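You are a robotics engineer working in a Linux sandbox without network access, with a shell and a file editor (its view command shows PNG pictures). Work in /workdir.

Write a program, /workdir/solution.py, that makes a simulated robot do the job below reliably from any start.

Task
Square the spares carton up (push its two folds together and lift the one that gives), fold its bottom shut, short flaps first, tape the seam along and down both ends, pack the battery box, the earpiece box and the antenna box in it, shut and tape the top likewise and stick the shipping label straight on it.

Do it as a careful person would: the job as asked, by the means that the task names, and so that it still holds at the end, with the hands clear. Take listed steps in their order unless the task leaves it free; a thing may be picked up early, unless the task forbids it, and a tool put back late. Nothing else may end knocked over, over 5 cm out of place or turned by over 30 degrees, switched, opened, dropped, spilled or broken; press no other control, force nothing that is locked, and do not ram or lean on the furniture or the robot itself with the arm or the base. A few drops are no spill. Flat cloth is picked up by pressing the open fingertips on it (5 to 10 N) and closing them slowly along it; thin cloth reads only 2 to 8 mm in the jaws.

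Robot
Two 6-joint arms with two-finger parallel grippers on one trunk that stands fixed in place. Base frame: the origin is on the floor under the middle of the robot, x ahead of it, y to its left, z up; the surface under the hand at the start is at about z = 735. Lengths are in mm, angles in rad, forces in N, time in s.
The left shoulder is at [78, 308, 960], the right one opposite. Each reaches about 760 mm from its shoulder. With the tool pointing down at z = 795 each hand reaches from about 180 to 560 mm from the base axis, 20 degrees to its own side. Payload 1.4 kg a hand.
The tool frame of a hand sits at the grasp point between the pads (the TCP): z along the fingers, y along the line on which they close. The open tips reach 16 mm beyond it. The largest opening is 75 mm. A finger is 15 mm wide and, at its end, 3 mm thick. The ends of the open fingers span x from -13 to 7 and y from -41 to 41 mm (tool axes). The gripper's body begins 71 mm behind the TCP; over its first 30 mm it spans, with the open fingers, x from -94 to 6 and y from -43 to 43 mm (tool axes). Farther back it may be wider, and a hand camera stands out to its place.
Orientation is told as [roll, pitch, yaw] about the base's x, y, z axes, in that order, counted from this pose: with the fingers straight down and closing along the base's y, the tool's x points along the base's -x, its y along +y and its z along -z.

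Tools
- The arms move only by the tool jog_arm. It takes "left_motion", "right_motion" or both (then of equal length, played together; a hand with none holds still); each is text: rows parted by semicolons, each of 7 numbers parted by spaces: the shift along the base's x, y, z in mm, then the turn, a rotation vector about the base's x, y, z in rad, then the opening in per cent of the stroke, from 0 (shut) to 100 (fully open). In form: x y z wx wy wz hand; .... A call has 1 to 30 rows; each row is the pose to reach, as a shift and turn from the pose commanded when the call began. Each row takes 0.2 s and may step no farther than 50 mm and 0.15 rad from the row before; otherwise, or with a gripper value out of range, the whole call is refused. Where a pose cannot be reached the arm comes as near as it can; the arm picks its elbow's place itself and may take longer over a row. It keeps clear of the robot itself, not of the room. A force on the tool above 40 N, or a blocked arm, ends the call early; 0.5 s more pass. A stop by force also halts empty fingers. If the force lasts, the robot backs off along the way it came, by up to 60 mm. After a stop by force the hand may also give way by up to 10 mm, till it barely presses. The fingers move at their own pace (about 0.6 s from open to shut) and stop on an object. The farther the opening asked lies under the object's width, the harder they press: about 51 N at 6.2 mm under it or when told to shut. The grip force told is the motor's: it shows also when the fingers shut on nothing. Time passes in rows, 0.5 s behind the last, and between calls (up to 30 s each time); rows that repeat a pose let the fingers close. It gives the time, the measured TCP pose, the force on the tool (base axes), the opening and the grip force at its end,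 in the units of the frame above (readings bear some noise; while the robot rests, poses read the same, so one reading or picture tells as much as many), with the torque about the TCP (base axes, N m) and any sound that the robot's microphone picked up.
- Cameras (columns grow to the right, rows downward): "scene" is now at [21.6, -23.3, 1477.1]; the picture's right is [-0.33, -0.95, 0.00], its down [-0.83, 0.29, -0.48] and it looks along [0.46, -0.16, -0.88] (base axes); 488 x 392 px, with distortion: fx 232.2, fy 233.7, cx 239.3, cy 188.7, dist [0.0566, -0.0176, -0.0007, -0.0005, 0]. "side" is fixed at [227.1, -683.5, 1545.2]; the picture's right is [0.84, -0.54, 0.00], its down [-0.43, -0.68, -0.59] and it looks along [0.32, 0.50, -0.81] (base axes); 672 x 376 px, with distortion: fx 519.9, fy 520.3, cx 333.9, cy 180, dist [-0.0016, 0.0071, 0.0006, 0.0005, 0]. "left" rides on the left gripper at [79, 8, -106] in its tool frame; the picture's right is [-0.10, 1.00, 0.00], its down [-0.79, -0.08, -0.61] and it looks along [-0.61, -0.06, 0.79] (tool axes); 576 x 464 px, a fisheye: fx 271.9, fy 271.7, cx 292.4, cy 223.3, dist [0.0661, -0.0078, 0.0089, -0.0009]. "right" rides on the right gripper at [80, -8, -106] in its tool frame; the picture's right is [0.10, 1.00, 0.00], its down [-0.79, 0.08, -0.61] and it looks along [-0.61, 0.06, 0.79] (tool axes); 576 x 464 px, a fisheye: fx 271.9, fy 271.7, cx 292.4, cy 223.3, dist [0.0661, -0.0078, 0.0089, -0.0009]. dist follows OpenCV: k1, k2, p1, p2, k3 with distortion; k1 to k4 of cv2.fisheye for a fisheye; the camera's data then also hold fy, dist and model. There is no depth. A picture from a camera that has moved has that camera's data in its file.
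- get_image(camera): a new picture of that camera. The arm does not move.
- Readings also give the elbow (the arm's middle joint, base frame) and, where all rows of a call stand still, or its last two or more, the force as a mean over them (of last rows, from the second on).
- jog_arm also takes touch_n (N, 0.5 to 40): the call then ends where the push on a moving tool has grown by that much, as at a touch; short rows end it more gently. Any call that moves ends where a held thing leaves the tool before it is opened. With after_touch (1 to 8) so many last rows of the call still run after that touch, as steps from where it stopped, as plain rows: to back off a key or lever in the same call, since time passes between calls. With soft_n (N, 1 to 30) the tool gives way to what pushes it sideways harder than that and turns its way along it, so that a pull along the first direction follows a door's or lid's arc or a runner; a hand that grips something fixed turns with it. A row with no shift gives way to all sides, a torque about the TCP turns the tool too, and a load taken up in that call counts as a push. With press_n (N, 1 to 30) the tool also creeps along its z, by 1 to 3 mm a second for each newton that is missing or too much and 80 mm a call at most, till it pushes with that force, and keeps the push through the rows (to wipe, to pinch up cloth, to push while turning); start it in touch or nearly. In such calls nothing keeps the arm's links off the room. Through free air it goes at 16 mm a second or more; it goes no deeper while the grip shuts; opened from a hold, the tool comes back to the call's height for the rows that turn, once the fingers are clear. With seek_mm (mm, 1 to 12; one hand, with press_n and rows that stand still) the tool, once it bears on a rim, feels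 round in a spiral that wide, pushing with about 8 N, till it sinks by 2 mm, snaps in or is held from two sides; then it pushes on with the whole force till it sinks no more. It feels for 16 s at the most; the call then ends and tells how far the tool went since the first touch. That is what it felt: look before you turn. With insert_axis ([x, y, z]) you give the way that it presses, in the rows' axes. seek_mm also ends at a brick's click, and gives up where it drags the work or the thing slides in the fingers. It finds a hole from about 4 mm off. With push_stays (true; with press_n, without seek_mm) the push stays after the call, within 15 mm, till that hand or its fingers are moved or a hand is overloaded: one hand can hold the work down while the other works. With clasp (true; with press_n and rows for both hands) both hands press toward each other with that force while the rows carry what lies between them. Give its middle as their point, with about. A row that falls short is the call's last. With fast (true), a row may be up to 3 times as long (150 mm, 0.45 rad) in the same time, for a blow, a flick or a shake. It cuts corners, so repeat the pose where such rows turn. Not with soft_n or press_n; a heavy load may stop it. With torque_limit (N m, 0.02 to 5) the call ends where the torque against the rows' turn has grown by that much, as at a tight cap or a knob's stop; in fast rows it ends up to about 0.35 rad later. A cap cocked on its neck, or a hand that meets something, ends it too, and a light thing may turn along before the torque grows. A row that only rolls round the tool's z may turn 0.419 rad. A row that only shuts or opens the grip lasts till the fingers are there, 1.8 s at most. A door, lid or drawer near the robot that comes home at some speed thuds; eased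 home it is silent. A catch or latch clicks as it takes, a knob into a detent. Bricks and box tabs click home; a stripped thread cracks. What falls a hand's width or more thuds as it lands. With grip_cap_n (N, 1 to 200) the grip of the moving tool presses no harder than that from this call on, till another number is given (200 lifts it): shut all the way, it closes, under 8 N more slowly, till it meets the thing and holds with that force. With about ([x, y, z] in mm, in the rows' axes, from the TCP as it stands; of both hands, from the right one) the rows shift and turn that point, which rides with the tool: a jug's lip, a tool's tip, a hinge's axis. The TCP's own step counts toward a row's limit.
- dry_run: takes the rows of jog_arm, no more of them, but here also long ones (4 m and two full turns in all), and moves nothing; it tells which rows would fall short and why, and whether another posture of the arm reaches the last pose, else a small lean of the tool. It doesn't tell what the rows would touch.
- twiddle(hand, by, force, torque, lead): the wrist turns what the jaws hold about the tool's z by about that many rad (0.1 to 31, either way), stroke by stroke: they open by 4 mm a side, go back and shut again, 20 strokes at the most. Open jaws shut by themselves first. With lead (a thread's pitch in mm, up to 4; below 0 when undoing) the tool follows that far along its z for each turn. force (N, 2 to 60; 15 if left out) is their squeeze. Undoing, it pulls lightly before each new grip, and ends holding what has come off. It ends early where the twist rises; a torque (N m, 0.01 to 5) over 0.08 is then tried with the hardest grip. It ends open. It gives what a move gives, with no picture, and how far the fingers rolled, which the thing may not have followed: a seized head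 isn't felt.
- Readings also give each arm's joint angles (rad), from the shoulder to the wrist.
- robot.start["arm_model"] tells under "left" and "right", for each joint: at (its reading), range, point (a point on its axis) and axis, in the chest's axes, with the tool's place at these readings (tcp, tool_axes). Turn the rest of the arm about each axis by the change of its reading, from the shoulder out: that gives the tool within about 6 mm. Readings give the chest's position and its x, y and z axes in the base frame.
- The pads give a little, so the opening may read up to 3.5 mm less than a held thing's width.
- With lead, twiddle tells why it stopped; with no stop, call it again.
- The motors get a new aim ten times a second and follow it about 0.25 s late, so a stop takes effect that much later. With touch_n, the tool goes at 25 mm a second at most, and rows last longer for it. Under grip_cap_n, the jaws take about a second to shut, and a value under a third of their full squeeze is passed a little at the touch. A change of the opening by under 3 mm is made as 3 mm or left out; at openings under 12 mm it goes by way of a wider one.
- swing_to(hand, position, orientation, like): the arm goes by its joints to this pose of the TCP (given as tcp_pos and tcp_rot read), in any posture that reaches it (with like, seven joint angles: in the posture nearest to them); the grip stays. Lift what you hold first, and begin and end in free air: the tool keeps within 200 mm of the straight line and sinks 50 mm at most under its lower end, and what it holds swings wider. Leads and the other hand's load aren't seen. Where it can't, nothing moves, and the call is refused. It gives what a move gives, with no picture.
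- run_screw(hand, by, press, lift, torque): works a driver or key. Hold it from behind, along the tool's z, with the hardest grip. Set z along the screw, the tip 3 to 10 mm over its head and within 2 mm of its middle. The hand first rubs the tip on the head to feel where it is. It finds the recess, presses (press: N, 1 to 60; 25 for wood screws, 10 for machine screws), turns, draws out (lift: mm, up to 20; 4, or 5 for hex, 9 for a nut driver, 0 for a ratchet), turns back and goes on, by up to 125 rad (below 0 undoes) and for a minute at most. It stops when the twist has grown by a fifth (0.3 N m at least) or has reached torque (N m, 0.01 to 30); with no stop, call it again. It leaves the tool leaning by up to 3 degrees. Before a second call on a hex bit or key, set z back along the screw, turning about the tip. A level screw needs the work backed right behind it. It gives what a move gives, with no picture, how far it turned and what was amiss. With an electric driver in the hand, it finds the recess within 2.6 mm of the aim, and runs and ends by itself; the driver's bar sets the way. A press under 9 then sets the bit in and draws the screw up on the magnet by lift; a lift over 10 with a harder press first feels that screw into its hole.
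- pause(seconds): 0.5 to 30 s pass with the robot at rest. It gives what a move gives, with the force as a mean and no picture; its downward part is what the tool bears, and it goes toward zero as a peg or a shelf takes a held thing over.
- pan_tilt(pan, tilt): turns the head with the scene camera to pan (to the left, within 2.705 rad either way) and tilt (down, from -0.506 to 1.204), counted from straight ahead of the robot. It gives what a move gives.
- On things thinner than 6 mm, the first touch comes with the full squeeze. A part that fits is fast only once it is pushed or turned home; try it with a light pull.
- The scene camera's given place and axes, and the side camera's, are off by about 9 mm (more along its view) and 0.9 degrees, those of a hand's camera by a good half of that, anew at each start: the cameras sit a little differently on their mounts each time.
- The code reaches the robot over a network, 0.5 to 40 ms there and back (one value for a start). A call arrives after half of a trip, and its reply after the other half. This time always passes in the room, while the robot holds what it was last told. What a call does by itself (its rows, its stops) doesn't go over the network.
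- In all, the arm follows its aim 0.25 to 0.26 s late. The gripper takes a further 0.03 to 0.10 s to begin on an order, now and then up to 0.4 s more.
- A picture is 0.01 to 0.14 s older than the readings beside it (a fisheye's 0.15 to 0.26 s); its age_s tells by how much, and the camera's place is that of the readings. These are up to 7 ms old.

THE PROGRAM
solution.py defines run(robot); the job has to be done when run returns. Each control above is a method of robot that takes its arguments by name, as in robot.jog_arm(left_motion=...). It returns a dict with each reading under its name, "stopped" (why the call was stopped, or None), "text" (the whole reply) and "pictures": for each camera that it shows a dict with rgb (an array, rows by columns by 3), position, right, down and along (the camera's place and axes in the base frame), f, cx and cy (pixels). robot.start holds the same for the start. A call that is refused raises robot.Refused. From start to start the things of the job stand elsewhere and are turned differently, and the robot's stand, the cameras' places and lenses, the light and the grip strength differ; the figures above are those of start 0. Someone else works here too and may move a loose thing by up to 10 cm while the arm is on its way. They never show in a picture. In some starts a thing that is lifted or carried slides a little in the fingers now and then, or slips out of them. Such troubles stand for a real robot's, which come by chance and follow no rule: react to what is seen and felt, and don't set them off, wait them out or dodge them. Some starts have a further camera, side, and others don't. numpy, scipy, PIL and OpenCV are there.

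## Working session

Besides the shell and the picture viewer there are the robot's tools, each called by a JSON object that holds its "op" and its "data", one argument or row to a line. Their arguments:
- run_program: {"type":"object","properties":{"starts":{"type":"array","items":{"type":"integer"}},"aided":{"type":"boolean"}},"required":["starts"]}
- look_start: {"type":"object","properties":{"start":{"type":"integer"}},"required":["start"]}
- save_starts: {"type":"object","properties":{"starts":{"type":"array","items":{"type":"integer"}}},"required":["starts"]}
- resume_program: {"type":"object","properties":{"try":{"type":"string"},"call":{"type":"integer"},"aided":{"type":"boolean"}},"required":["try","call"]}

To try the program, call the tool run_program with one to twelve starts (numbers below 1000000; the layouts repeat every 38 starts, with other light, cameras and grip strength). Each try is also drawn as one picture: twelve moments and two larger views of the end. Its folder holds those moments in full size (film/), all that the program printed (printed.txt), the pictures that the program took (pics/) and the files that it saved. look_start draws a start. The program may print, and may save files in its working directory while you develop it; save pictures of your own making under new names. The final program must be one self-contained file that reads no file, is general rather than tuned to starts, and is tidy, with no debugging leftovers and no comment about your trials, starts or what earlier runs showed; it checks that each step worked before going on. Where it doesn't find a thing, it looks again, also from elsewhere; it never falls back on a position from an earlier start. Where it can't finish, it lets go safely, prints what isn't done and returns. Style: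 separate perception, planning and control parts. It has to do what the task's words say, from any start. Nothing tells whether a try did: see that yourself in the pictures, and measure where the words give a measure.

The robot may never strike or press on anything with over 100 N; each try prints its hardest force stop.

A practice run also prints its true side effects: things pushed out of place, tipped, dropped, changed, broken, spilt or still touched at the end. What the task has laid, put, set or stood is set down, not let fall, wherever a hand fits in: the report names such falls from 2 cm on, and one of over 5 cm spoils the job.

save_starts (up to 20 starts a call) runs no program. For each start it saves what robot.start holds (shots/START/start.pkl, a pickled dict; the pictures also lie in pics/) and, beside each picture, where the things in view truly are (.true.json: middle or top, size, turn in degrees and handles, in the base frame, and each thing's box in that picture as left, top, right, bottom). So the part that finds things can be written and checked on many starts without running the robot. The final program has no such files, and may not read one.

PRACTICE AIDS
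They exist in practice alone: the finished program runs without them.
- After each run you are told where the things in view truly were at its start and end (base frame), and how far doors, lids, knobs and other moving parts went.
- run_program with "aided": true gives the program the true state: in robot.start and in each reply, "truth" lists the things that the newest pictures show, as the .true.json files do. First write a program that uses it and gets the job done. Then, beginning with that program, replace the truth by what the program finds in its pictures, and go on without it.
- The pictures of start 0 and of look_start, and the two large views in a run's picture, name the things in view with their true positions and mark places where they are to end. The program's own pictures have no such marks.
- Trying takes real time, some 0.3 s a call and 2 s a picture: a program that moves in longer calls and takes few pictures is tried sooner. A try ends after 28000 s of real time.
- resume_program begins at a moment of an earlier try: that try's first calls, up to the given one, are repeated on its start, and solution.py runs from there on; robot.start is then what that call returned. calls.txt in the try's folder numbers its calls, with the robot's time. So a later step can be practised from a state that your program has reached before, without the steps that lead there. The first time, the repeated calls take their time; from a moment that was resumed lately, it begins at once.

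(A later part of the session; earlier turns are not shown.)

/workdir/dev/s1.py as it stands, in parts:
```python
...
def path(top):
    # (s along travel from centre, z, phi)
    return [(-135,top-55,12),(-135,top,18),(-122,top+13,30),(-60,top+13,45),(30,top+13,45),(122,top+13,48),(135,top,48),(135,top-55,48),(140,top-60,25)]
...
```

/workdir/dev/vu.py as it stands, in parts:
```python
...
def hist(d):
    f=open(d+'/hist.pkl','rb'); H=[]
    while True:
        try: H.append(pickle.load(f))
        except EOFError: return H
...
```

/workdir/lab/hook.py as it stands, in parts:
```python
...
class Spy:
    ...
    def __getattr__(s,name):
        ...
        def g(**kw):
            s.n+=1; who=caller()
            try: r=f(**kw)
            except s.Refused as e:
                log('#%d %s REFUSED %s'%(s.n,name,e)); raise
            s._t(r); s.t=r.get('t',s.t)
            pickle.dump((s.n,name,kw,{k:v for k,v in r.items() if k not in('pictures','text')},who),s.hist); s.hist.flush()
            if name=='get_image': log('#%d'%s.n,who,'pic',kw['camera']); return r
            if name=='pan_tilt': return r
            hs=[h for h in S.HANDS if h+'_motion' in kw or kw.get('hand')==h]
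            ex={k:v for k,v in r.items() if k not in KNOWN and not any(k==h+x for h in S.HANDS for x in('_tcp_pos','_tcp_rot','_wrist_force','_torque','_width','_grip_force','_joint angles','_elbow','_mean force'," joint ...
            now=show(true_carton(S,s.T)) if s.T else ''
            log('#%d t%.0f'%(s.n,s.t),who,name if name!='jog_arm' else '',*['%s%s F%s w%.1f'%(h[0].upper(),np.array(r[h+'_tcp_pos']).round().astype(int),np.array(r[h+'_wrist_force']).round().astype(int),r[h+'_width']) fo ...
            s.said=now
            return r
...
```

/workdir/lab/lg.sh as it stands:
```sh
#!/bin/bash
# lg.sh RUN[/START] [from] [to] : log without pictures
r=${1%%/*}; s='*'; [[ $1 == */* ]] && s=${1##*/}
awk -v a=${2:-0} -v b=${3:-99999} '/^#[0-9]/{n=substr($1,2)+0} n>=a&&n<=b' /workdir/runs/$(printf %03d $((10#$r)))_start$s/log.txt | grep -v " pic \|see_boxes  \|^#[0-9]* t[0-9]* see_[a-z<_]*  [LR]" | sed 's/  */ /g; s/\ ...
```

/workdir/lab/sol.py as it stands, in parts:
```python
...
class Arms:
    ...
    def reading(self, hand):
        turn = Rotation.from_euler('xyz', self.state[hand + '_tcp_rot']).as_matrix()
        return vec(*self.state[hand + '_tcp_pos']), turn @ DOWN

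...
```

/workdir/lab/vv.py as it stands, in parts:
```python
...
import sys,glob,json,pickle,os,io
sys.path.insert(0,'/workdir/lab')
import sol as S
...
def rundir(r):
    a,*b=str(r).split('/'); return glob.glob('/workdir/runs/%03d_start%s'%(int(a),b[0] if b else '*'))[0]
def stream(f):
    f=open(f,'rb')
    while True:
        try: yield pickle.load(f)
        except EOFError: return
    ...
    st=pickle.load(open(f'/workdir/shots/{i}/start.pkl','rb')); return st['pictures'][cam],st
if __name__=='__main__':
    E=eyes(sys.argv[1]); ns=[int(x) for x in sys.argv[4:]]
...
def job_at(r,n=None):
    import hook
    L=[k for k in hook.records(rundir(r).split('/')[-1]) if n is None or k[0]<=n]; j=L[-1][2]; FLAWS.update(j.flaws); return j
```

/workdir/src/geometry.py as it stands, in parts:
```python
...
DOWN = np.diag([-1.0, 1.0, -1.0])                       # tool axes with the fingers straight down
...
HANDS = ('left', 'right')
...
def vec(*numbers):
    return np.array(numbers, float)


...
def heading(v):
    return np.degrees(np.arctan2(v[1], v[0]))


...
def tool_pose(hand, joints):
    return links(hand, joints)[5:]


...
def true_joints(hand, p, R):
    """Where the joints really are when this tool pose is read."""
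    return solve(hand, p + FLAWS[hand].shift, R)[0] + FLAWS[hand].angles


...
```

```bash
cd /workdir; export OMP_NUM_THREADS=1 PYTHONPATH=$PYTHONPATH:lab:tmp; cat > lab/tips.py <<'E'
"""tips.py RUN from to [who]: calibrated fingertips and tool tilt/heading, model force"""
import sys; sys.path.insert(0,'/workdir/lab')
from vv import *
def tips(run,a,b,w=''):
  job_at(run,max(a,70))
  for n,name,kw,r,who in stream(rundir(run)+'/hist.pkl'):
    if name=='jog_arm' and a<=n<=b and who.startswith(w):
      o=[]
      for h in HANDS:
        if h+'_motion' in kw:
          R=Rotation.from_euler('xyz',r[h+'_tcp_rot']).as_matrix()@DOWN; p,R=tool_pose(h,true_joints(h,vec(*r[h+'_tcp_pos']),R)); p=p+16*R[:,2]
          o.append('%s%s t%.0f h%.0f n%s F%s'%(h[0],p.round().astype(int),np.degrees(np.arccos(-R[2,2])),heading(R[:,2]),-R[2,:2].round(1),np.round(r[h+'_wrist_force']).astype(int)))
      print(n,who.split('<')[0],' '.join(' '.join(o).split()).replace('[ ','['))
if __name__=='__main__': tips(sys.argv[1],int(sys.argv[2]),int(sys.argv[3]),*sys.argv[4:])
E
python3 lab/tips.py 94/2 77 98 drag; lab/lg.sh 94/2 0 70 | grep FLAW;  python3 lab/tips.py 94/3 77 109 drag;  lab/lg.sh 94/3 77 109 | grep "SEE.*box"; sed -n '/^class Box/,/^class /p' src/things.py;  sed -n '/^HAND_BALLS/,/^def arm_balls/p' src/geometry.py
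```

```text
82 drag l[526 -23 798] t40 h-60 n[0.6 0. ] F[-4 3 0]
84 drag l[528 -27 766] t40 h-60 n[0.6 -0. ] F[-1 1 0]
85 drag l[522 -23 756] t39 h-60 n[0.6 0. ] F[4 -2 2]
86 drag l[479 199 736] t35 h-61 n[0.6 0. ] F[2 0 -1]
87 drag l[496 185 792] t40 h-60 n[0.6 0. ] F[5 0 -3]
93 drag l[530 -31 797] t40 h-40 n[0.5 -0.5] F[-7 5 2]
95 drag l[530 -31 764] t40 h-40 n[0.5 -0.5] F[0 0 0]
96 drag l[524 -28 756] t38 h-41 n[0.4 -0.4] F[0 0 3]
97 drag l[473 198 733] t33 h-40 n[0.4 -0.4] F[4 -2 -3]
98 drag l[500 181 794] t40 h-40 n[0.5 -0.5] F[-1 0 -3]
 FLAW left 10 [0.6 1.3 -1. -2.9 0.9 1.8] [-17.5 4.9 -2.6] [3.4 -5.8 -0.8]
 FLAW right 10 [-0.8 0.4 0.2 -0.5 -0.7 -3.5] [-2.3 9.3 0. ] [0. 1.4 6.2]
82 drag l[507 137 798] t20 h-59 n[0.3 -0. ] F[-2 2 2]
84 drag l[507 134 765] t20 h-59 n[0.3 -0. ] F[-4 1 2]
85 drag l[499 137 756] t19 h-62 n[0.3 0. ] F[1 0 2]
86 drag l[483 184 754] t18 h-62 n[0.3 0. ] F[1 -1 2]
87 drag l[490 177 793] t19 h-61 n[0.3 0. ] F[1 0 -2]
93 drag l[636 -4 796] t40 h-21 n[0. -0.6] F[-9 7 1]
95 drag l[635 -5 765] t40 h-21 n[0. -0.6] F[-2 2 1]
96 drag l[632 -2 759] t39 h-21 n[0. -0.6] F[-2 2 4]
97 drag l[601 91 757] t39 h-19 n[-0. -0.6] F[5 -4 1]
98 drag l[604 86 794] t40 h-20 n[-0. -0.6] F[5 -3 -2]
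104 drag l[488 173 798] t20 h60 n[0.3 -0. ] F[-5 2 1]
106 drag l[490 174 765] t20 h59 n[0.3 0. ] F[1 0 1]
107 drag l[484 176 755] t19 h63 n[0.3 -0. ] F[0 0 2]
108 drag l[431 179 754] t19 h67 n[0.3 -0. ] F[3 0 2]
109 drag l[441 177 793] t20 h62 n[0.3 -0. ] F[0 0 -2]
 SEE battery box 634 -2 2.7 | true 631 -2 3.0
 SEE earpiece box 658 158 1.2 | true 654 159 -179.0
 SEE antenna box 506 131 164.6 | true 502 131 165.0
 SEE battery box 634 -3 1.7 | true 631 -2 3.0
 SEE earpiece box 658 158 0.7 | true 654 159 -179.0
 SEE antenna box 490 176 164.7 | true 486 175 165.0
 SEE battery box 600 100 22.2 | true 601 86 1.0
 SEE earpiece box 658 158 1.0 | true 654 159 -179.0
 SEE antenna box 490 176 165.0 | true 486 175 165.0
class Box(Placed):
    name: str = ''
    floor: float = TABLE

    @property
    def size(self):
        return vec(*BOX_SIZES[self.name])

    def blocks(self):
        return [self.block((0, 0, self.floor - TABLE + self.size[2] / 2), self.size / 2)]


@dataclass(frozen=True)
class Gun(Placed):
HAND_BALLS = vec((-44, 0, -200, 42), (-44, 0, -150, 42), (-66, 0, -92, 42), (-26, 0, -92, 42),
                 (79, 0, -106, 20), (35, 0, -125, 14))
FINGER_BALLS = vec((-3, 2, 9, 8), (-8, 5, -8, 13), (-18, 9, -32, 20), (-34, 12, -58, 26))
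ARM_RADII = vec(40, 40, 40, 40, 37, 37, 37, 37, 40)


def tool_balls(grip, held=None):
    """Balls (x, y, z, radius in tool axes) that cover the hand at this opening, and what it holds."""
    finger = FINGER_BALLS + vec(0, grip * STROKE / 2, 0, 0)
    return np.vstack([HAND_BALLS, finger, finger * vec(1, -1, 1, 1)] + ([] if held is None else [held]))


def arm_balls(hand, joints, tool):
```

```bash
cd /workdir; lab/lg.sh 94/27 110 195 | grep "raise_wall\|!!" | cut -c1-170; echo;  lab/lg.sh 94/4 101 150 | grep "raise_wall\|!!"| cut -c1-170; echo; lab/lg.sh 94/0 110 141 | grep "raise_wall\|!!"
```

```text
#117 t137 raise_wall L[418 -75 815] F[-6 5 1] 
#118 t139 raise_wall R[422 -537 818] F[2 -1 1] 
#120 t140 raise_wall L[419 -73 772] F[-5 2 13] R[422 -528 753] F[0 0 2] 
#121 t141 raise_wall L[419 -89 754] F[3 -1 0] w9.9 R[424 -523 756] F[-1 0 1] STOP stopped in row 2 (left hand): the force on the tool passed its limit
!! Trouble: a move ended early: stopped in row 2 (left hand): the force on the tool passed its limit at 40 N (the readings are from after the stop); t
#136 t160 raise_wall L[424 -72 814] F[-1 0 1] 
#137 t162 raise_wall R[427 -539 816] F[0 0 1] 
#139 t163 raise_wall L[423 -75 772] F[-7 5 14] R[424 -531 752] F[-1 0 4] 
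#140 t164 raise_wall L[421 -93 750] F[-2 6 5] R[425 -514 753] F[4 -5 0] | 421 -216 -91.0 <2.0
#141 t166 raise_wall L[421 -94 750] F[1 8 5] R[424 -512 752] F[0 -7 1] 
#142 t167 raise_wall L[421 -97 752] F[5 13 7] R[424 -509 752] F[1 -16 0] 
#143 t169 raise_wall L[420 -94 754] F[-1 2 0] R[432 -517 756] F[-1 0 2] STOP stopped in row 5 (left hand): the force on the tool passed its limit at 4
!! Trouble: a move ended early: stopped in row 5 (left hand): the force on the tool passed its limit at 40 N (the readings are from after the stop); t
#171 t207 raise_wall L[415 -76 815] F[-5 4 2] 
#172 t208 raise_wall R[422 -537 821] F[-6 3 0] 
#174 t210 raise_wall L[413 -76 749] F[-3 3 4] R[420 -530 753] F[-3 1 4] 
#175 t211 raise_wall L[415 -96 750] F[2 2 4] R[421 -517 753] F[-5 -1 4] | 420 -220 -91.0 <2.0
#176 t212 raise_wall L[415 -97 750] F[-2 10 7] R[421 -515 753] F[4 -10 2] | 419 -219 -91.0 <2.0
#177 t214 raise_wall L[414 -100 751] F[-4 20 8] R[421 -512 752] F[1 -15 1] 
#178 t215 raise_wall L[414 -102 753] F[-3 28 6] R[419 -508 755] F[3 -26 -1] | 419 -219 -91.0 <3.4
#179 t216 raise_wall L[415 -102 753] F[0 25 6] R[419 -508 763] F[2 -25 0] | 419 -219 -91.0 <6.0
#180 t217 raise_wall L[415 -102 753] F[0 24 6] R[417 -506 775] F[0 -24 1] | 418 -219 -91.0 <10.0
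#181 t218 raise_wall L[414 -102 753] F[1 24 5] R[417 -502 789] F[4 -26 3] | 418 -219 -91.0 <14.9
#182 t220 raise_wall L[415 -99 751] F[-4 16 6] R[414 -501 811] F[2 -12 2] | 417 -220 -92.0 <22.0
#183 t221 raise_wall L[415 -98 750] F[2 6 5] R[416 -492 834] F[0 -7 -1] | 418 -220 -91.0 <30.6
#184 t222 raise_wall L[416 -97 751] F[5 0 2] R[417 -474 862] F[-1 -4 -1] | 418 -220 -91.0 <42.4
#185 t224 raise_wall L[416 -96 750] F[-2 4 3] R[419 -448 888] F[1 -4 2] | 416 -221 -91.0 <55.0
#186 t225 raise_wall L[416 -96 750] F[1 1 3] R[419 -406 900] F[1 -2 1] | 416 -221 -91.0 <71.7
#187 t227 raise_wall L[416 -96 750] F[0 1 3] R[417 -359 907] F[4 -4 1] | 415 -221 -91.0 <88.1

#108 t123 raise_wall L[437 35 818] F[-2 0 1] 
#109 t125 raise_wall R[358 -420 816] F[0 1 1] 
#111 t126 raise_wall L[433 30 759] F[0 0 2] R[358 -412 755] F[-4 1 1] STOP stopped in row 4 (left hand): the force on the tool passed its limit at 40 
!! Trouble: a move ended early: stopped in row 4 (left hand): the force on the tool passed its limit at 40 N (the readings are from after the stop); t
#126 t145 raise_wall L[436 34 818] F[-1 2 0] 
#127 t147 raise_wall R[359 -420 817] F[-1 0 2] 
#129 t148 raise_wall L[432 33 756] F[-1 2 6] R[358 -414 751] F[0 -2 4] 
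#130 t149 raise_wall L[427 10 758] F[3 0 1] R[362 -402 751] F[1 -5 2] | 410 -114 -101.0 <2.0
#131 t150 raise_wall L[426 8 757] F[-2 8 6] R[362 -400 751] F[-2 -10 2] | 411 -114 -101.0 <2.0
#132 t152 raise_wall L[425 5 758] F[4 14 7] R[362 -398 751] F[-3 -17 1] 
#133 t153 raise_wall L[424 1 759] F[4 24 9] R[363 -395 752] F[-4 -26 -1] | 411 -114 -101.0 <2.5
#134 t154 raise_wall L[424 1 758] F[3 23 6] R[363 -395 760] F[-3 -26 0] | 411 -114 -101.0 <5.0
#135 t155 raise_wall L[424 1 758] F[4 23 7] R[363 -394 770] F[-4 -24 0] | 411 -114 -101.0 <8.6
#136 t156 raise_wall L[424 2 758] F[3 24 7] R[364 -391 783] F[-4 -24 2] | 411 -114 -101.0 <13.1
#137 t158 raise_wall L[426 6 757] F[5 9 4] R[365 -387 808] F[-2 -13 2] | 411 -114 -101.0 <21.8
#138 t159 raise_wall L[427 9 756] F[-3 6 5] R[367 -376 833] F[-3 -6 1] | 410 -113 -101.0 <31.1
#139 t160 raise_wall L[427 10 756] F[0 3 3] R[370 -358 861] F[0 -5 -1] | 399 -111 -98.0 <42.7
#140 t162 raise_wall L[427 11 756] F[1 1 1] R[374 -333 884] F[-1 -5 3] | 399 -111 -98.0 <55.0
#141 t163 raise_wall L[427 11 756] F[-1 2 3] R[378 -287 896] F[3 -3 2] | 398 -112 -99.0 <73.4
#142 t165 raise_wall L[427 11 756] F[-2 1 2] R[385 -241 902] F[-1 -2 1] | 398 -112 -99.0 <90.4

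#117 t142 raise_wall L[464 -61 825] F[-2 2 2] 
#118 t144 raise_wall R[424 -510 818] F[-2 2 0] 
#120 t146 raise_wall L[462 -63 756] F[-4 3 4] R[424 -505 751] F[-1 1 3] 
#121 t146 raise_wall L[456 -84 756] F[-6 6 4] R[427 -494 752] F[3 -6 1] | 452 -203 -96.0 <2.0
#122 t148 raise_wall L[456 -86 757] F[-2 9 5] R[427 -491 751] F[2 -10 -1] 
#123 t149 raise_wall L[456 -89 758] F[5 12 5] R[427 -489 750] F[-2 -16 1] 
#124 t151 raise_wall L[455 -92 760] F[-4 27 6] R[430 -485 755] F[1 -27 0] | 453 -203 -95.0 <3.4
#125 t152 raise_wall L[455 -92 760] F[1 25 6] R[429 -484 759] F[-3 -24 0] | 453 -202 -96.0 <4.9
#126 t153 raise_wall L[455 -92 760] F[2 25 5] R[428 -482 771] F[-2 -25 3] | 453 -202 -96.0 <9.2
#127 t154 raise_wall L[455 -92 760] F[2 24 5] R[428 -479 788] F[-2 -24 4] | 452 -202 -96.0 <14.8
#128 t156 raise_wall L[456 -88 758] F[4 9 3] R[424 -477 808] F[2 -13 0] | 451 -202 -96.0 <21.7
#129 t157 raise_wall L[457 -86 757] F[-1 7 2] R[424 -467 831] F[0 -7 1] | 451 -202 -97.0 <30.2
#130 t158 raise_wall L[457 -85 757] F[1 3 2] R[428 -450 858] F[5 -7 1] | 452 -202 -96.0 <41.1
#131 t160 raise_wall L[459 -83 757] F[-2 4 2] R[433 -423 884] F[0 -5 3] | 453 -202 -96.0 <54.3
#132 t162 raise_wall L[459 -82 757] F[3 1 0] R[434 -378 898] F[-6 0 0] | 452 -202 -97.0 <72.3
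#133 t163 raise_wall L[459 -82 756] F[2 2 0] R[438 -333 902] F[6 -4 0] | 452 -202 -97.0 <88.9
```

```bash
cd /workdir; W=170 lab/lg.sh 94/0 208 292 | cut -c1-170
```

```text
 SEE carton 523 -209 -53.5 B sk-3.1 LRFB 83 92 52 41 | true 525 -214 -53.0 B sk1.4 LRFB 83 89 20 ?
== 5 tape the bottom @208 t405 cpu31 real384
 SEE carton 524 -211 -52.4 B sk-1.8 LRFB 84 92 53 44 | true 525 -214 -53.0 B sk1.4 LRFB 83 89 20 ?
 SEE gun 434 -627 34.2 | true 431 -636 34.0
#211 t410 take_gun R[406 -672 830] F[4 -9 -1] w44.8 | 525 -214 -53.0 B sk1.4 LRFB ? 89 20 ?
#213 t412 take_gun R[406 -674 764] F[-2 4 1] w44.8 | 525 -214 -53.0 B sk1.4 LRFB ? ? ? ?
#214 t414 take_gun R[406 -675 762] F[-2 3 1] w21.8 
#215 t415 take_gun R[407 -672 785] F[-2 5 -4] w21.8 
#216 t416 tape R[407 -672 842] F[-1 4 -6] w21.8 | 525 -214 -53.0 B sk1.4 LRFB ? 89 20 ?
#217 t421 hold_seam L[453 -148 1030] F[-4 4 -2] w74.9 | 524 -212 -53.0 B sk1.4 LRFB 83 89 20 7
#219 t423 hold_seam L[398 -85 832] F[1 -2 12] w74.9 | 428 -114 -52.0 B sk-2.2 LRFB 149 88 16 7
#220 t430 sight R[532 -293 1164] F[0 0 -3] w21.8 | 428 -114 -52.0 B sk-2.2 LRFB 150 88 16 7
#221 t432 sight R[572 -269 1164] F[2 0 -2] w21.8 
 ROLLER read [225.3 16.1 50.5] seen [226.6 16.1 52. ] true [220.2 12.6 61.3] [13.7 1.5 -0.5]
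#224 t435 move R[620 -327 1053] F[-1 0 -3] w21.8 
 aim [161.5 -60. 14. ] read [163. -1. -60.] F [0. 0. 0.] true [295. 12. -50.] [13. 1. -1.] 
#225 t436 move R[615 -320 1054] F[2 -1 -4] w21.8 
 aim [152.5 -60. 14. ] read [155. -0. -59.] F [-0. 0. 0.] true [286. 13. -49.] [13. 1. -1.] 
#226 t438 move R[570 -254 1030] F[-7 3 -7] w21.8 | 428 -114 -52.0 B sk-2.2 LRFB 150 88 16 ?
 aim [136.5 -58. 14. -7.5] read [13. -10. -79.] F [0. 0. -1.] true [148. 3. -66.] [-5. -2. 9.] 
#227 t439 move R[574 -245 1069] F[7 -2 -3] w21.8 | 428 -114 -52.0 B sk-2.2 LRFB 150 88 16 7
 aim [136.5 -32. 15. -7.5] read [14. -0. -41.] F [0. 0. -0.] true [151. 11. -28.] [-4. -2. 8.] 
#228 t441 move R[574 -244 1102] F[2 -1 -4] w21.8 
 aim [136.5 -10. 15. -7.5] read [16. 3. -8.] F [-0. 1. -1.] true [152. 16. 4.] [-3. -2. 6.] 
#229 t445 move R[552 -246 1074] F[3 -1 -4] w21.8 
 aim [113.5 17. 26. 0. 7. ] read [64. -37. -36.] F [0. 0. -1.] true [195. -23. -24.] [15. -9. 1.] 
#230 t446 move R[552 -229 1047] F[-4 0 -7] w21.8 | 428 -114 -52.0 B sk-2.2 LRFB 150 88 16 ?
 aim [90. 17. 29.5 -0.5 7.5] read [56. -30. -46.] F [0. 1. -1.] true [189. -18. -49.] [17. -11. 1.] 
#231 t448 move R[517 -185 1034] F[3 0 -3] w21.8 | 428 -114 -52.0 B sk-2.2 LRFB 150 88 ? 7
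 aim [50. 17. 35. -0.5 7.5] read [20. -35. -54.] F [-0. -0. 0.] true [151. -20. -59.] [23. -12. 1.] 
#232 t451 run L[431 -71 980] F[4 -4 0] w74.9 | 439 -100 -55.0 B sk-2.0 LRFB 91 88 16 7
#233 t452 run L[581 -45 1020] F[-11 2 -1] | 503 -74 -74.0 B sk-2.3 LRFB 91 88 16 ?
#235 t454 move R[493 -158 1036] F[3 -1 -3] w21.8 | 492 -55 -84.0 B sk-2.3 LRFB 91 88 16 ?
 aim [10. 17. 36.9 -0.5 7.5] read [-1. -39. -47.] F [-1. 1. -1.] true [175. -23. -52.] [28. -13. 32.] 
#236 t456 move R[465 -119 1035] F[1 -2 -4] w21.8 | 494 -23 -96.0 B sk-2.3 LRFB 91 88 16 6
 aim [-35. 17. 39. -0.5 7.5] read [-37. -37. -43.] F [-1. 1. -0.] true [182. -6. -48.] [33. -13. 43.] 
#237 t458 move R[439 -84 1040] F[2 -1 -2] w21.8 | 488 0 -107.0 B sk-2.3 LRFB 91 88 16 ?
 aim [-80. 17. 41.1 -0.5 7.5] read [-66. -33. -33.] F [-1. 1. -1.] true [179. 20. -37.] [37. -12. 54.] 
#238 t461 run L[531 -115 935] F[0 3 18] {'the left forearm leant on something, up to 15 N': ''} | 483 -0 -105.0 B sk-2.3 LRFB 131 89 23 -11
#239 t462 move R[424 -71 1044] F[4 -7 -5] w21.8 {'the left forearm leant on something, up to 16 N': ''} | 481 0 -107.0 B sk-0.9 LRFB 132 94 22 -11
 aim [-112. 17. 42. 0. 6.5] read [-72. -41. -19.] F [-3. 1. 0.] true [181. 16. -24.] [43. -11. 48.] 
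#240 t465 move R[397 -61 1046] F[6 -10 -4] w21.8 {'the left forearm leant on something, up to 17 N': ''} | 474 3 -113.0 B sk2.1 LRFB 132 94 17 -10
 aim [-142.5 -18. 43. ] read [-76. -45. -6.] F [-6. 2. 0.] true [181. 36. -10.] [51. -2. 50.] 
#241 t466 move R[397 -58 1045] F[1 -14 -3] w21.8 {'right hand out of reach, approached as far as the arm can': 'row 3 (row 3: the arm would meet the other arm; short by 4
!! Trouble: a move ended early: right hand out of reach, approached as far as the arm can.
#242 t467 put_gun_back R[397 -38 1084] F[2 -6 -3] w21.8 {'the left forearm leant on something, up to 19 N': ''} | 474 4 -114.0 B sk1.8 LRFB 131 96 14 -8
#243 t475 put_gun_back R[503 -588 982] F[6 -3 -1] w21.8 {'the left forearm leant on something, up to 19 N': ''} | 474 4 -113.0 B sk1.5 LRFB 131 99 14 -8
#244 t478 put_gun_back R[392 -604 855] F[-4 6 -5] w21.8 {'the left forearm leant on something, up to 19 N': ''} | 474 4 -113.0 B sk1.4 LRFB 131 100 14 -8
#245 t479 put_gun R[393 -605 825] F[1 0 -4] w21.8 {'the left forearm leant on something, up to 19 N': ''} | 475 4 -113.0 B sk1.4 LRFB 131 100 14 -8
#246 t480 put_gun R[394 -607 803] F[0 0 -4] w21.8 {'the left forearm leant on something, up to 18 N': ''} 
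#247 t483 put_gun R[392 -607 845] F[0 -1 -1] w45.1 {'the left forearm leant on something, up to 19 N': ''} | 475 4 -113.0 B sk1.3 LRFB 131 100 14 -8
#248 t485 let_go L[532 -130 961] F[-2 1 1] {'the left forearm leant on something, up to 18 N': ''} | 498 -12 -93.0 B sk-2.3 LRFB 111 90 15 -2
#249 t486 let_go L[536 -90 972] F[-3 0 -2] | 504 26 -91.0 B sk-2.3 LRFB 103 90 15 -2
#250 t488 let_go L[536 -72 1030] F[1 -1 -1] | 504 26 -90.0 B sk-2.2 LRFB 88 89 15 -2
#251 t490 let_go R[392 -606 846] F[0 -1 0] w56.0 
#252 t491 let_go R[381 -614 897] F[1 0 -1] w56.0 
== 5 tape the bottom @252 t491 cpu35 real533
#254 t496 see_carton swing_to R[302 -541 1002] F[-4 4 -3] w56.0 
!! FALLBACK carton
 SEE carton 504 26 -90.0 B sk0.0 LRFB 88 89 15 -2 | true wall [418.0, 30.0, 871.0] -90.0
 SEE gun 418 -572 25.2 | true 413 -580 24.0
#273 t521 take_gun R[384 -615 830] F[1 -3 0] w45.1 
#275 t522 take_gun R[383 -616 761] F[1 -1 0] w45.1 
#276 t524 take_gun R[383 -617 760] F[-1 2 0] w21.8 
#277 t526 take_gun R[384 -615 783] F[0 2 -5] w21.8 
#278 t527 tape R[385 -616 844] F[0 0 -7] w21.8 
#279 t531 hold_seam L[492 109 1020] F[-4 0 0] w74.9 | 504 26 -90.0 B sk-2.2 LRFB 88 89 15 -2
#281 t533 hold_seam L[486 130 890] F[2 -1 5] w74.9 | 484 54 -90.0 B sk-2.3 LRFB 140 89 19 -2
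!! Trouble: the left arm has no room to hold the carton.
#282 t534 put_gun_back R[385 -616 864] F[2 -4 -5] w21.8 | 484 73 -90.0 B sk-2.3 LRFB ? 89 19 -2
#283 t535 put_gun_back R[385 -615 818] F[0 0 -3] w21.8 
#284 t536 put_gun R[386 -616 788] F[-1 2 -3] w21.8 
#285 t537 put_gun R[386 -618 765] F[0 0 -4] w21.8 
#286 t540 put_gun R[382 -614 812] F[0 0 -2] w44.8 
#287 t542 let_go L[495 106 944] F[0 -1 -1] w74.9 | 483 30 -89.0 B sk-2.3 LRFB 91 89 19 -2
#288 t544 let_go L[494 145 979] F[-2 -1 0] w74.9 
#289 t545 let_go L[492 158 1048] F[-2 0 0] w74.9 
#290 t547 let_go R[382 -614 812] F[1 0 0] w55.7 
#291 t548 let_go R[370 -620 864] F[3 -3 -1] w55.7 
#292 t550 let_go R[365 -620 938] F[-2 4 -2] w55.7 
== 5 tape the bottom @292 t550 cpu38 real595
```

```bash
cd /workdir; export OMP_NUM_THREADS=1 PYTHONPATH=$PYTHONPATH:lab:tmp; W=170 lab/lg.sh 94/0 186 208 | cut -c1-170; python3 lab/tips.py 94/0 188 206 fold_long;  python3 lab/tips.py 94/4 190 208 fold_long; lab/lg.sh 94/4 190 208 | cut -c1-170; lab/lg.sh 94/0 0 70 | grep FLAW; lab/lg.sh 94/4 0 70 | grep FLAW; lab/lg.sh 94/27 0 70 | grep FLAW
```

```text
#186 t355 tow L[480 -83 1007] F[0 1 0] w2.6 | 482 -188 -41.0 B sk-2.3 LRFB 80 89 0 0
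#187 t357 unpinch L[482 -82 1008] F[-2 2 -1] w45.1 
#188 t358 unpinch L[454 -59 1046] F[3 -1 1] w45.1 
== 4 fold the bottom shut @188 t358 cpu29 real345
 SEE carton 483 -186 -40.7 B sk-3.4 LRFB 81 92 1 1 | true 479 -186 -41.0 B sk-2.3 LRFB 80 89 0 ?
#191 t366 fold_long_flap L[489 -80 1049] F[1 2 2] | 482 -188 -41.0 B sk-2.3 LRFB 80 89 0 0
#192 t367 fold_long_flap L[489 -76 1024] F[-3 2 12] | 482 -187 -41.0 B sk-2.3 LRFB 80 89 0 -1
#193 t368 fold_long_flap L[465 -107 1022] F[-1 4 12] | 478 -195 -41.0 B sk-2.3 LRFB 80 89 0 16
#194 t369 fold_long_flap L[456 -116 1016] F[-3 5 11] | 478 -194 -41.0 B sk-2.3 LRFB 80 89 0 27
#195 t373 fold_long_flap L[434 -130 916] F[-1 3 0] | 473 -266 -34.0 B sk-2.3 LRFB 80 89 -0 14
#196 t377 fold_long_flap pause 
#197 t379 fold_long_flap L[454 -129 1052] F[6 -6 2] | 472 -266 -33.0 B sk-2.3 LRFB 80 89 -0 12
== 4 fold the bottom shut @197 t379 cpu30 real362
 SEE carton 474 -263 -33.3 B sk-3.6 LRFB 80 92 1 52 | true 469 -264 -33.0 B sk-2.3 LRFB 80 89 -0 12
#200 t387 fold_long_flap L[337 -315 1059] F[-5 9 -3] | 472 -266 -33.0 B sk-2.3 LRFB 80 89 -0 12
#201 t389 fold_long_flap L[329 -318 1028] F[0 -1 11] | 470 -270 -33.0 B sk-2.3 LRFB 80 89 -0 12
#202 t391 fold_long_flap L[355 -282 1023] F[-2 -2 11] | 478 -259 -34.0 B sk0.1 LRFB 81 89 16 12
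#203 t392 fold_long_flap L[361 -274 1021] F[1 -4 10] | 478 -259 -35.0 B sk1.0 LRFB 81 89 23 9
#204 t394 fold_long_flap L[378 -266 994] F[-2 0 15] | 478 -258 -35.0 B sk2.2 LRFB 83 89 39 0
#205 t399 fold_long_flap pause | 524 -213 -53.0 B sk1.4 LRFB 83 89 20 7
#206 t401 fold_long_flap L[372 -260 1055] F[6 -9 3] | 524 -212 -53.0 B sk1.4 LRFB 83 89 20 7
== 4 fold the bottom shut @206 t401 cpu31 real381
 SEE carton 523 -209 -53.5 B sk-3.1 LRFB 83 92 52 41 | true 525 -214 -53.0 B sk1.4 LRFB 83 89 20 ?
== 5 tape the bottom @208 t405 cpu31 real384
191 fold_long_flap l[521 -74 1025] t78 h-11 n[1. -0.] F[1 2 2]
192 fold_long_flap l[520 -70 999] t77 h-10 n[1. -0.] F[-3 2 12]
193 fold_long_flap l[496 -100 997] t79 h-10 n[1. -0.] F[-1 4 12]
194 fold_long_flap l[487 -109 992] t79 h-9 n[1. -0.] F[-3 5 11]
195 fold_long_flap l[452 -120 884] t43 h-39 n[0.7 -0. ] F[-1 3 0]
197 fold_long_flap l[481 -125 1023] t64 h-26 n[0.9 -0. ] F[6 -6 2]
200 fold_long_flap l[351 -319 1027] t74 h-83 n[1. 0.] F[-5 9 -3]
201 fold_long_flap l[342 -320 997] t73 h-85 n[1. 0.] F[0 -1 11]
202 fold_long_flap l[369 -285 993] t74 h-85 n[1. 0.] F[-2 -2 11]
203 fold_long_flap l[374 -277 991] t76 h-85 n[1. -0.] F[1 -4 10]
204 fold_long_flap l[395 -263 960] t55 h-61 n[0.8 0. ] F[-2 0 15]
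206 fold_long_flap l[389 -261 1023] t62 h-71 n[0.9 0. ] F[6 -9 3]
193 fold_long_flap l[520 -23 1023] t70 h-1 n[0.9 -0. ] F[-3 3 -2]
194 fold_long_flap l[518 -20 999] t70 h-0 n[0.9 -0. ] F[0 -1 13]
195 fold_long_flap l[491 -51 994] t70 h-0 n[0.9 -0. ] F[0 4 11]
196 fold_long_flap l[475 -69 974] t69 h-2 n[0.9 -0. ] F[-2 0 10]
197 fold_long_flap l[479 -81 938] t42 h-36 n[0.7 -0. ] F[-2 5 6]
199 fold_long_flap l[478 -76 1023] t54 h-21 n[0.8 -0. ] F[1 -2 1]
202 fold_long_flap l[346 -198 1025] t66 h-88 n[0.9 -0. ] F[0 1 2]
203 fold_long_flap l[340 -197 998] t65 h-89 n[0.9 0. ] F[0 -1 12]
204 fold_long_flap l[368 -163 992] t66 h-89 n[0.9 0. ] F[-1 -2 12]
205 fold_long_flap l[381 -147 979] t66 h-89 n[0.9 0. ] F[-2 1 9]
206 fold_long_flap l[393 -118 921] t37 h-37 n[0.6 -0. ] F[-2 4 13]
208 fold_long_flap l[390 -146 1022] t53 h-62 n[0.8 0. ] F[-5 4 -3]
#190 t338 unpinch L[461 -23 1042] F[3 -2 1] w44.6 
== 4 fold the bottom shut @190 t338 cpu27 real325
 SEE carton 489 -145 -41.2 B sk-3.9 LRFB 89 94 1 0 | true 485 -147 -42.0 B sk-2.3 LRFB ? 91 0 ?
#193 t346 fold_long_flap L[498 -35 1043] F[-3 3 -2] | 488 -148 -42.0 B sk-2.3 LRFB 87 91 0 0
#194 t347 fold_long_flap L[496 -32 1018] F[0 -1 13] | 488 -146 -42.0 B sk-2.3 LRFB 87 91 0 -1
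#195 t348 fold_long_flap L[469 -64 1013] F[0 4 11] | 484 -152 -42.0 B sk-2.3 LRFB 87 91 0 20
#196 t349 fold_long_flap L[453 -82 992] F[-2 0 10] | 488 -148 -42.0 B sk-2.3 LRFB 87 91 0 47
#197 t353 fold_long_flap L[465 -89 962] F[-2 5 6] | 486 -150 -42.0 B sk-2.2 LRFB 88 91 0 72
#198 t357 fold_long_flap pause 
#199 t360 fold_long_flap L[461 -86 1046] F[1 -2 1] | 474 -158 -38.0 B sk-2.3 LRFB 87 91 0 40
== 4 fold the bottom shut @199 t360 cpu29 real344
 SEE carton 475 -155 -37.6 B sk-4.0 LRFB 88 93 1 43 | true 470 -156 -38.0 B sk-2.3 LRFB ? 91 0 ?
#202 t368 fold_long_flap L[337 -195 1048] F[0 1 2] | 474 -158 -38.0 B sk-2.3 LRFB 87 91 0 40
#203 t369 fold_long_flap L[331 -194 1021] F[0 -1 12] | 472 -160 -38.0 B sk-2.3 LRFB 87 91 -0 40
#204 t371 fold_long_flap L[360 -159 1015] F[-1 -2 12] | 478 -152 -38.0 B sk-1.7 LRFB 87 91 20 40
#205 t372 fold_long_flap L[373 -143 1002] F[-2 1 9] | 476 -156 -39.0 B sk-1.5 LRFB 88 91 40 40
#206 t376 fold_long_flap L[379 -129 945] F[-2 4 13] | 476 -155 -38.0 B sk-1.6 LRFB 90 91 90 40
#207 t380 fold_long_flap pause 
#208 t383 fold_long_flap L[377 -149 1047] F[-5 4 -3] | 482 -160 -38.0 B sk2.1 LRFB 89 91 53 40
== 4 fold the bottom shut @208 t383 cpu30 real365
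 FLAW left 10 [-0.4 2.7 -0.7 2.5 0.1 -2.1] [18.3 14.4 7. ] [-0.7 -3.3 -3.3]
 FLAW right 10 [-0.5 -0.6 2.2 -3. 0.5 -0.3] [-3.2 7.7 5.6] [-3.1 0.2 9.3]
 FLAW left 10 [-0.6 -0.8 0.2 3.8 -1.4 0.9] [15.9 5.2 -10.2] [-0.9 0.1 -7.3]
 FLAW right 10 [-0.8 -0.6 1.6 -1.7 0.1 0. ] [-1.5 7.7 3.7] [0.4 -0.9 3. ]
 FLAW left 10 [0.5 0.3 0.9 -1.5 2.6 -0.4] [3.9 10.1 -2.9] [-0.1 -3.3 -1.6]
 FLAW right 10 [-0.7 -0.4 1.1 1.7 0.9 -0.6] [11.3 8. -2.1] [-0.1 -2.5 7.6]
```

```bash
cd /workdir; export OMP_NUM_THREADS=1 PYTHONPATH=$PYTHONPATH:lab:tmp; W=170 lab/lg.sh 94/0 153 182 | cut -c1-150; for r in 94/4 94/27 93/1; do echo $r; lab/lg.sh $r | grep -A2 "fold_short_flap pause" | grep -v "^==\|^--"| sed 's/.*LRFB//' | tr '\n' '|'; echo;  lab/lg.sh $r | grep "SEE carton.*LRFB [789].* -\?[0-9] |" | sed 's/SEE carton [^BU]*//; s/true [^BU]*//'; done
```

```text
 SEE carton 418 -151 -55.0 B sk-1.5 LRFB 1 2 0 2 | true 415 -153 -56.0 B sk-0.1 LRFB -0 0 0 ?
== 4 fold the bottom shut @153 t257 cpu21 real265
 SEE carton 419 -151 -55.1 B sk-1.3 LRFB 1 3 0 3 | true 415 -153 -56.0 B sk-0.1 LRFB -0 0 0 ?
#155 t263 fold_short_flap R[480 -276 1028] F[-5 -4 -3] | 415 -152 -56.0 B sk-0.1 LRFB -0 0 0 1
#156 t267 fold_short_flap R[431 -207 944] F[-1 -3 3] | 417 -152 -56.0 B sk-0.1 LRFB -0 76 0 1
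#157 t270 fold_short_flap R[435 -212 952] F[-1 0 2] | 417 -152 -56.0 B sk-0.1 LRFB -0 73 0 1
#158 t270 fold_short_flap R[435 -211 948] F[2 1 4] | 417 -152 -56.0 B sk-0.1 LRFB -0 77 0 1
#159 t271 fold_short_flap R[435 -211 939] F[-1 0 4] | 417 -152 -56.0 B sk-0.1 LRFB -0 87 0 1
#160 t274 fold_short_flap R[447 -233 873] F[0 2 4] | 420 -162 -54.0 B sk-0.2 LRFB -0 147 0 1
#161 t285 fold_short_flap pause 
#162 t288 fold_short_flap R[434 -210 1006] F[-1 -2 -1] | 425 -170 -53.0 B sk-0.3 LRFB -1 89 0 1
== 4 fold the bottom shut @162 t288 cpu22 real290
 SEE carton 426 -167 -52.4 B sk-1.9 LRFB 1 92 2 2 | true 424 -169 -53.0 B sk-0.3 LRFB -1 89 0 ?
#165 t298 pinch L[439 -70 1052] F[-4 6 -2] w44.5 | 425 -170 -53.0 B sk-0.3 LRFB -1 89 0 1
#166 t299 pinch L[439 -71 1007] F[0 -1 2] w44.5 
#167 t301 pinch L[440 -71 1007] F[0 1 1] w2.6 | 420 -172 -52.0 B sk-1.7 LRFB -1 89 0 1
#168 t303 tow L[452 -64 1008] F[2 -3 1] w2.6 | 421 -167 -57.0 B sk-1.0 LRFB -1 89 0 1
#169 t304 unpinch L[451 -64 1006] F[0 0 1] w44.5 | 422 -166 -57.0 B sk-1.0 LRFB -1 89 0 1
#170 t306 unpinch L[432 -33 1044] F[-2 0 -1] w44.5 
== 4 fold the bottom shut @170 t306 cpu25 real304
 SEE carton 423 -165 -55.6 B sk-2.6 LRFB 1 92 2 1 | true 422 -166 -57.0 B sk-1.0 LRFB -1 89 0 ?
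#173 t315 fold_short_flap R[366 -47 1032] F[6 -1 2] | 422 -166 -57.0 B sk-1.0 LRFB -1 89 0 1
#174 t319 fold_short_flap R[408 -118 952] F[-5 1 5] | 422 -166 -57.0 B sk-1.2 LRFB 71 117 0 1
#175 t321 fold_short_flap R[408 -111 957] F[-1 0 1] | 423 -167 -57.0 B sk-0.7 LRFB 70 89 0 1
#176 t322 fold_short_flap R[411 -113 949] F[0 1 4] | 423 -167 -57.0 B sk-0.7 LRFB 78 89 0 1
#177 t323 fold_short_flap R[412 -114 935] F[-4 0 2] | 423 -167 -57.0 B sk-0.7 LRFB 91 89 0 1
#178 t326 fold_short_flap R[396 -90 871] F[6 0 3] | 412 -146 -54.0 B sk-0.7 LRFB 138 89 0 1
#179 t336 fold_short_flap pause 
#180 t339 fold_short_flap R[416 -114 1007] F[5 -2 1] | 412 -144 -53.0 B sk-0.7 LRFB 80 89 0 1
== 4 fold the bottom shut @180 t339 cpu27 real330
 SEE carton 412 -142 -52.4 B sk-2.6 LRFB 82 91 2 1 | true 411 -144 -53.0 B sk-0.7 LRFB ? 89 0 ?
94/4
#170 t283 fold_short_flap pause | 0 96 0 -2|#181 t318 fold_short_flap pause | 87 91 0 -2|#377 t703 fold_short_flap pause | -1 93 0 -0|#387 t738 fold_short_flap pause | 93 93 0 -0|
 B sk-3.8 LRFB 88 95 2 -1 | B sk-2.3 LRFB 87 91 0 ?
 B sk-3.9 LRFB 89 94 1 0 | B sk-2.3 LRFB ? 91 0 ?
 U sk-3.0 LRFB 93 101 2 0 | U sk2.0 LRFB 93 93 0 ?
 U sk-3.2 LRFB 95 101 3 0 | U sk0.0 LRFB ? 93 0 ?
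94/27
#215 t343 fold_short_flap pause | 0 92 0 1|#225 t377 fold_short_flap pause | 92 92 0 1|
 B sk-0.2 LRFB 92 95 1 1 | B sk1.0 LRFB ? 92 0 ?
 B sk-1.5 LRFB 92 94 1 1 | B sk-2.3 LRFB 92 92 0 ?
93/1
#523 t877 fold_short_flap pause | 0 94 -0 -0|#533 t913 fold_short_flap pause | 92 94 -0 -0|
 U sk-2.6 LRFB 80 99 2 -0 | U sk2.0 LRFB ? 94 -0 ?
 U sk-2.9 LRFB 77 97 0 0 | U sk2.0 LRFB ? 94 -0 ?
```

```bash
cd /workdir; cat lab/tp.sh; lab/tp.sh 94/27 | cut -c1-130 | head -70
```

```text
#!/bin/bash
W=170 /workdir/lab/lg.sh $@ | grep "aim \|ROLLER\|TAPED\|^==\|^!!" | sed 's/\. / /g; s/\.\]/]/g'
== 0 look the table over @0 t0 cpu0 real0
== 1 move the tape gun aside @66 t72 cpu10 real78
== 1 move the tape gun aside @75 t86 cpu10 real90
== 2 square the carton up @77 t87 cpu10 real91
== 2 square the carton up @87 t100 cpu12 real108
== 2 square the carton up @98 t112 cpu14 real124
== 2 square the carton up @110 t127 cpu16 real141
!! Trouble: a move ended early: stopped in row 2 (left hand): the force on the tool passed its limit at 40 N (the readings are fro
== 2 square the carton up @127 t150 cpu18 real159
!! Trouble: a move ended early: stopped in row 5 (left hand): the force on the tool passed its limit at 40 N (the readings are fro
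== 2 square the carton up @149 t178 cpu21 real186
== 2 square the carton up @164 t196 cpu23 real203
== 2 square the carton up @195 t289 cpu25 real283
== 3 stand the carton on end @198 t292 cpu26 real286
== 3 stand the carton on end @205 t313 cpu27 real307
== 4 fold the bottom shut @207 t316 cpu27 real309
== 4 fold the bottom shut @216 t346 cpu28 real334
== 4 fold the bottom shut @226 t380 cpu30 real368
== 4 fold the bottom shut @234 t398 cpu33 real382
== 4 fold the bottom shut @243 t419 cpu34 real401
== 4 fold the bottom shut @252 t442 cpu35 real423
== 5 tape the bottom @254 t445 cpu35 real426
 ROLLER read [92.2 4.4 50.8] seen [93.6 0.4 52.2] true [81.8 -1.7 61.6] [12.4 0.8 1.3]
 aim [161.5 -60 14 ] read [162 -1 -61] F [-0 0 0] true [155 1 -50] [13 1 3] 
 aim [152.5 -60 14 ] read [154 1 -60] F [-0 -0 0] true [146 2 -50] [13 1 3] 
 aim [136.5 -58 14 -7.5] read [113 7 -61] F [-6 -0 -0] true [137 -11 -49] [10 2 -3] rip
 aim [136.5 -32 15 -7.5] read [113 3 -40] F [-6 -1 1] true [137 -15 -28] [11 2 -2] 
 aim [136.5 -10 15 -7.5] read [112 3 -12] F [-6 -1 1] true [135 -18 0] [11 1 -1] 
 aim [113.5 17 26 0 7 ] read [98 -13 5] F [0 1 -6] true [112 -28 18] [22 -1 -4] 
 aim [90 17 29.5 -0.5 7.5] read [92 -3 16] F [0 1 -8] true [107 -18 17] [27 -0 -3] 
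 aim [50 17 35 -0.5 7.5] read [54 2 16] F [-1 -0 -7] true [70 -12 17] [34 0 -2] snap, rip
 aim [10 17 36.9 -0.5 7.5] read [11 1 17] F [-0 0 -7] true [8 -0 18] [36 -0 2] rip, rip
 aim [-35 17 39 -0.5 7.5] read [-35 2 17] F [-0 0 -8] true [-40 0 17] [38 -0 3] rip
 aim [-80 17 41.1 -0.5 7.5] read [-79 2 17] F [-1 -0 -7] true [-82 -0 18] [41 -0 2] rip
 aim [-112 17 42 0 6.5] read [-107 -2 18] F [-1 -0 -5] true [-111 -5 17] [43 -0 2] rip
 aim [-128 17 42 0 6.5] read [-142 -23 -18] F [1 1 -2] true [-147 -27 -21] [40 -7 4] 
 aim [-142.5 -18 43 ] read [-142 0 -15] F [1 1 -1] true [-148 -4 -18] [44 1 3] 
 aim [-139.5 -18 43 ] read [-139 -1 -17] F [1 1 -1] true [-149 -5 -22] [43 -0 4] 
 aim [-136.5 -20 43 6.5 1.5] read [-116 -20 -24] F [4 -1 0] true [-137 -12 -30] [45 -1 -1] rip
 aim [-136.5 -34 44 6.5 1 ] read [-116 -10 -33] F [4 0 -0] true [-135 -2 -38] [47 -1 -2] rip
 aim [-136.5 -52 44 6.5 1 ] read [-116 -7 -50] F [5 1 -1] true [-136 1 -55] [47 -1 -1] 
 aim [-136.5 -52 41 6.5 1 ] read [-116 -3 -55] F [3 -1 1] true [-136 4 -59] [44 -1 -1] 
 aim [-136.5 -52 38 6.5 1 ] read [-116 -3 -53] F [4 -1 0] true [-137 4 -59] [40 -1 -1] snap
 aim [-171.5 50 35 ] read [-171 18 50] F [-1 -2 2] true [-187 20 47] [35 1 1] 
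== 5 tape the bottom @302 t534 cpu39 real578
 TAPED (-115.5, 0, 4) 0.95
 TAPED (-123.5, 0, -6) 1.0
 TAPED (123.5, 0, -6) 0.05
 ROLLER read [93.2 5.3 50.2] seen [94.6 0.3 51.6] true [84.9 -1.9 62.3] [13.6 0.9 1.6]
 aim [161.5 -60 14 ] read [163 -2 -59] F [0 0 -0] true [154 3 -49] [12 2 2] 
 aim [152.5 -60 14 ] read [155 -0 -60] F [-0 -0 0] true [148 4 -50] [13 2 2] 
 aim [136.5 -58 14 -7.5] read [106 8 -63] F [-6 -0 -0] true [135 -13 -50] [10 2 -4] rip
 aim [136.5 -32 15 -7.5] read [106 5 -39] F [-6 -1 1] true [137 -15 -28] [10 2 -4] 
 aim [136.5 -10 15 -7.5] read [107 4 -12] F [-6 -1 1] true [136 -17 0] [10 2 -3] 
 aim [113.5 17 26 0 7 ] read [95 -13 4] F [-0 -0 -5] true [117 -30 18] [22 -0 -5] 
 aim [90 17 29.5 -0.5 7.5] read [99 -6 15] F [-1 1 -7] true [121 -25 15] [27 0 -5] 
 aim [50 17 35 -0.5 7.5] read [50 2 17] F [-1 0 -7] true [73 -14 17] [34 0 -3] snap, rip
 aim [10 17 36.9 -0.5 7.5] read [9 2 17] F [-0 0 -7] true [2 1 17] [35 0 2] rip, rip
 aim [-35 17 39 -0.5 7.5] read [-35 1 18] F [-0 0 -7] true [-38 -0 17] [38 -0 2] rip
 aim [-80 17 41.1 -0.5 7.5] read [-80 2 18] F [-0 0 -7] true [-85 -1 17] [40 -0 1] rip, rip
 aim [-112 17 42 0 6.5] read [-109 -0 18] F [-0 0 -6] true [-114 -4 17] [42 -1 2] rip
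 aim [-128 17 42 0 6.5] read [-142 -27 -18] F [2 2 -3] true [-150 -29 -22] [38 -7 3] 
 aim [-142.5 -18 43 ] read [-142 1 -16] F [0 1 -1] true [-153 -2 -21] [43 1 2] 
 aim [-139.5 -18 43 ] read [-141 1 -17] F [1 1 -1] true [-152 -3 -22] [43 1 2] 
 aim [-136.5 -20 43 6.5 1.5] read [-116 -22 -22] F [4 0 -1] true [-135 -14 -27] [46 -1 -3] 
 aim [-136.5 -34 44 6.5 1 ] read [-116 -12 -34] F [5 1 -1] true [-136 -4 -39] [47 -1 -3] rip
 aim [-136.5 -52 44 6.5 1 ] read [-116 -6 -48] F [7 3 -3] true [-136 2 -54] [47 -1 -3] 
 aim [-136.5 -52 41 6.5 1 ] read [-115 -2 -53] F [4 0 -1] true [-136 6 -59] [44 -1 -2] 
 aim [-136.5 -52 38 6.5 1 ] read [-116 -2 -53] F [5 0 -1] true [-137 5 -59] [40 0 -3] snap
 aim [-171.5 50 35 ] read [-170 17 52] F [-0 0 -1] true [-188 22 47] [35 2 -1] 
```

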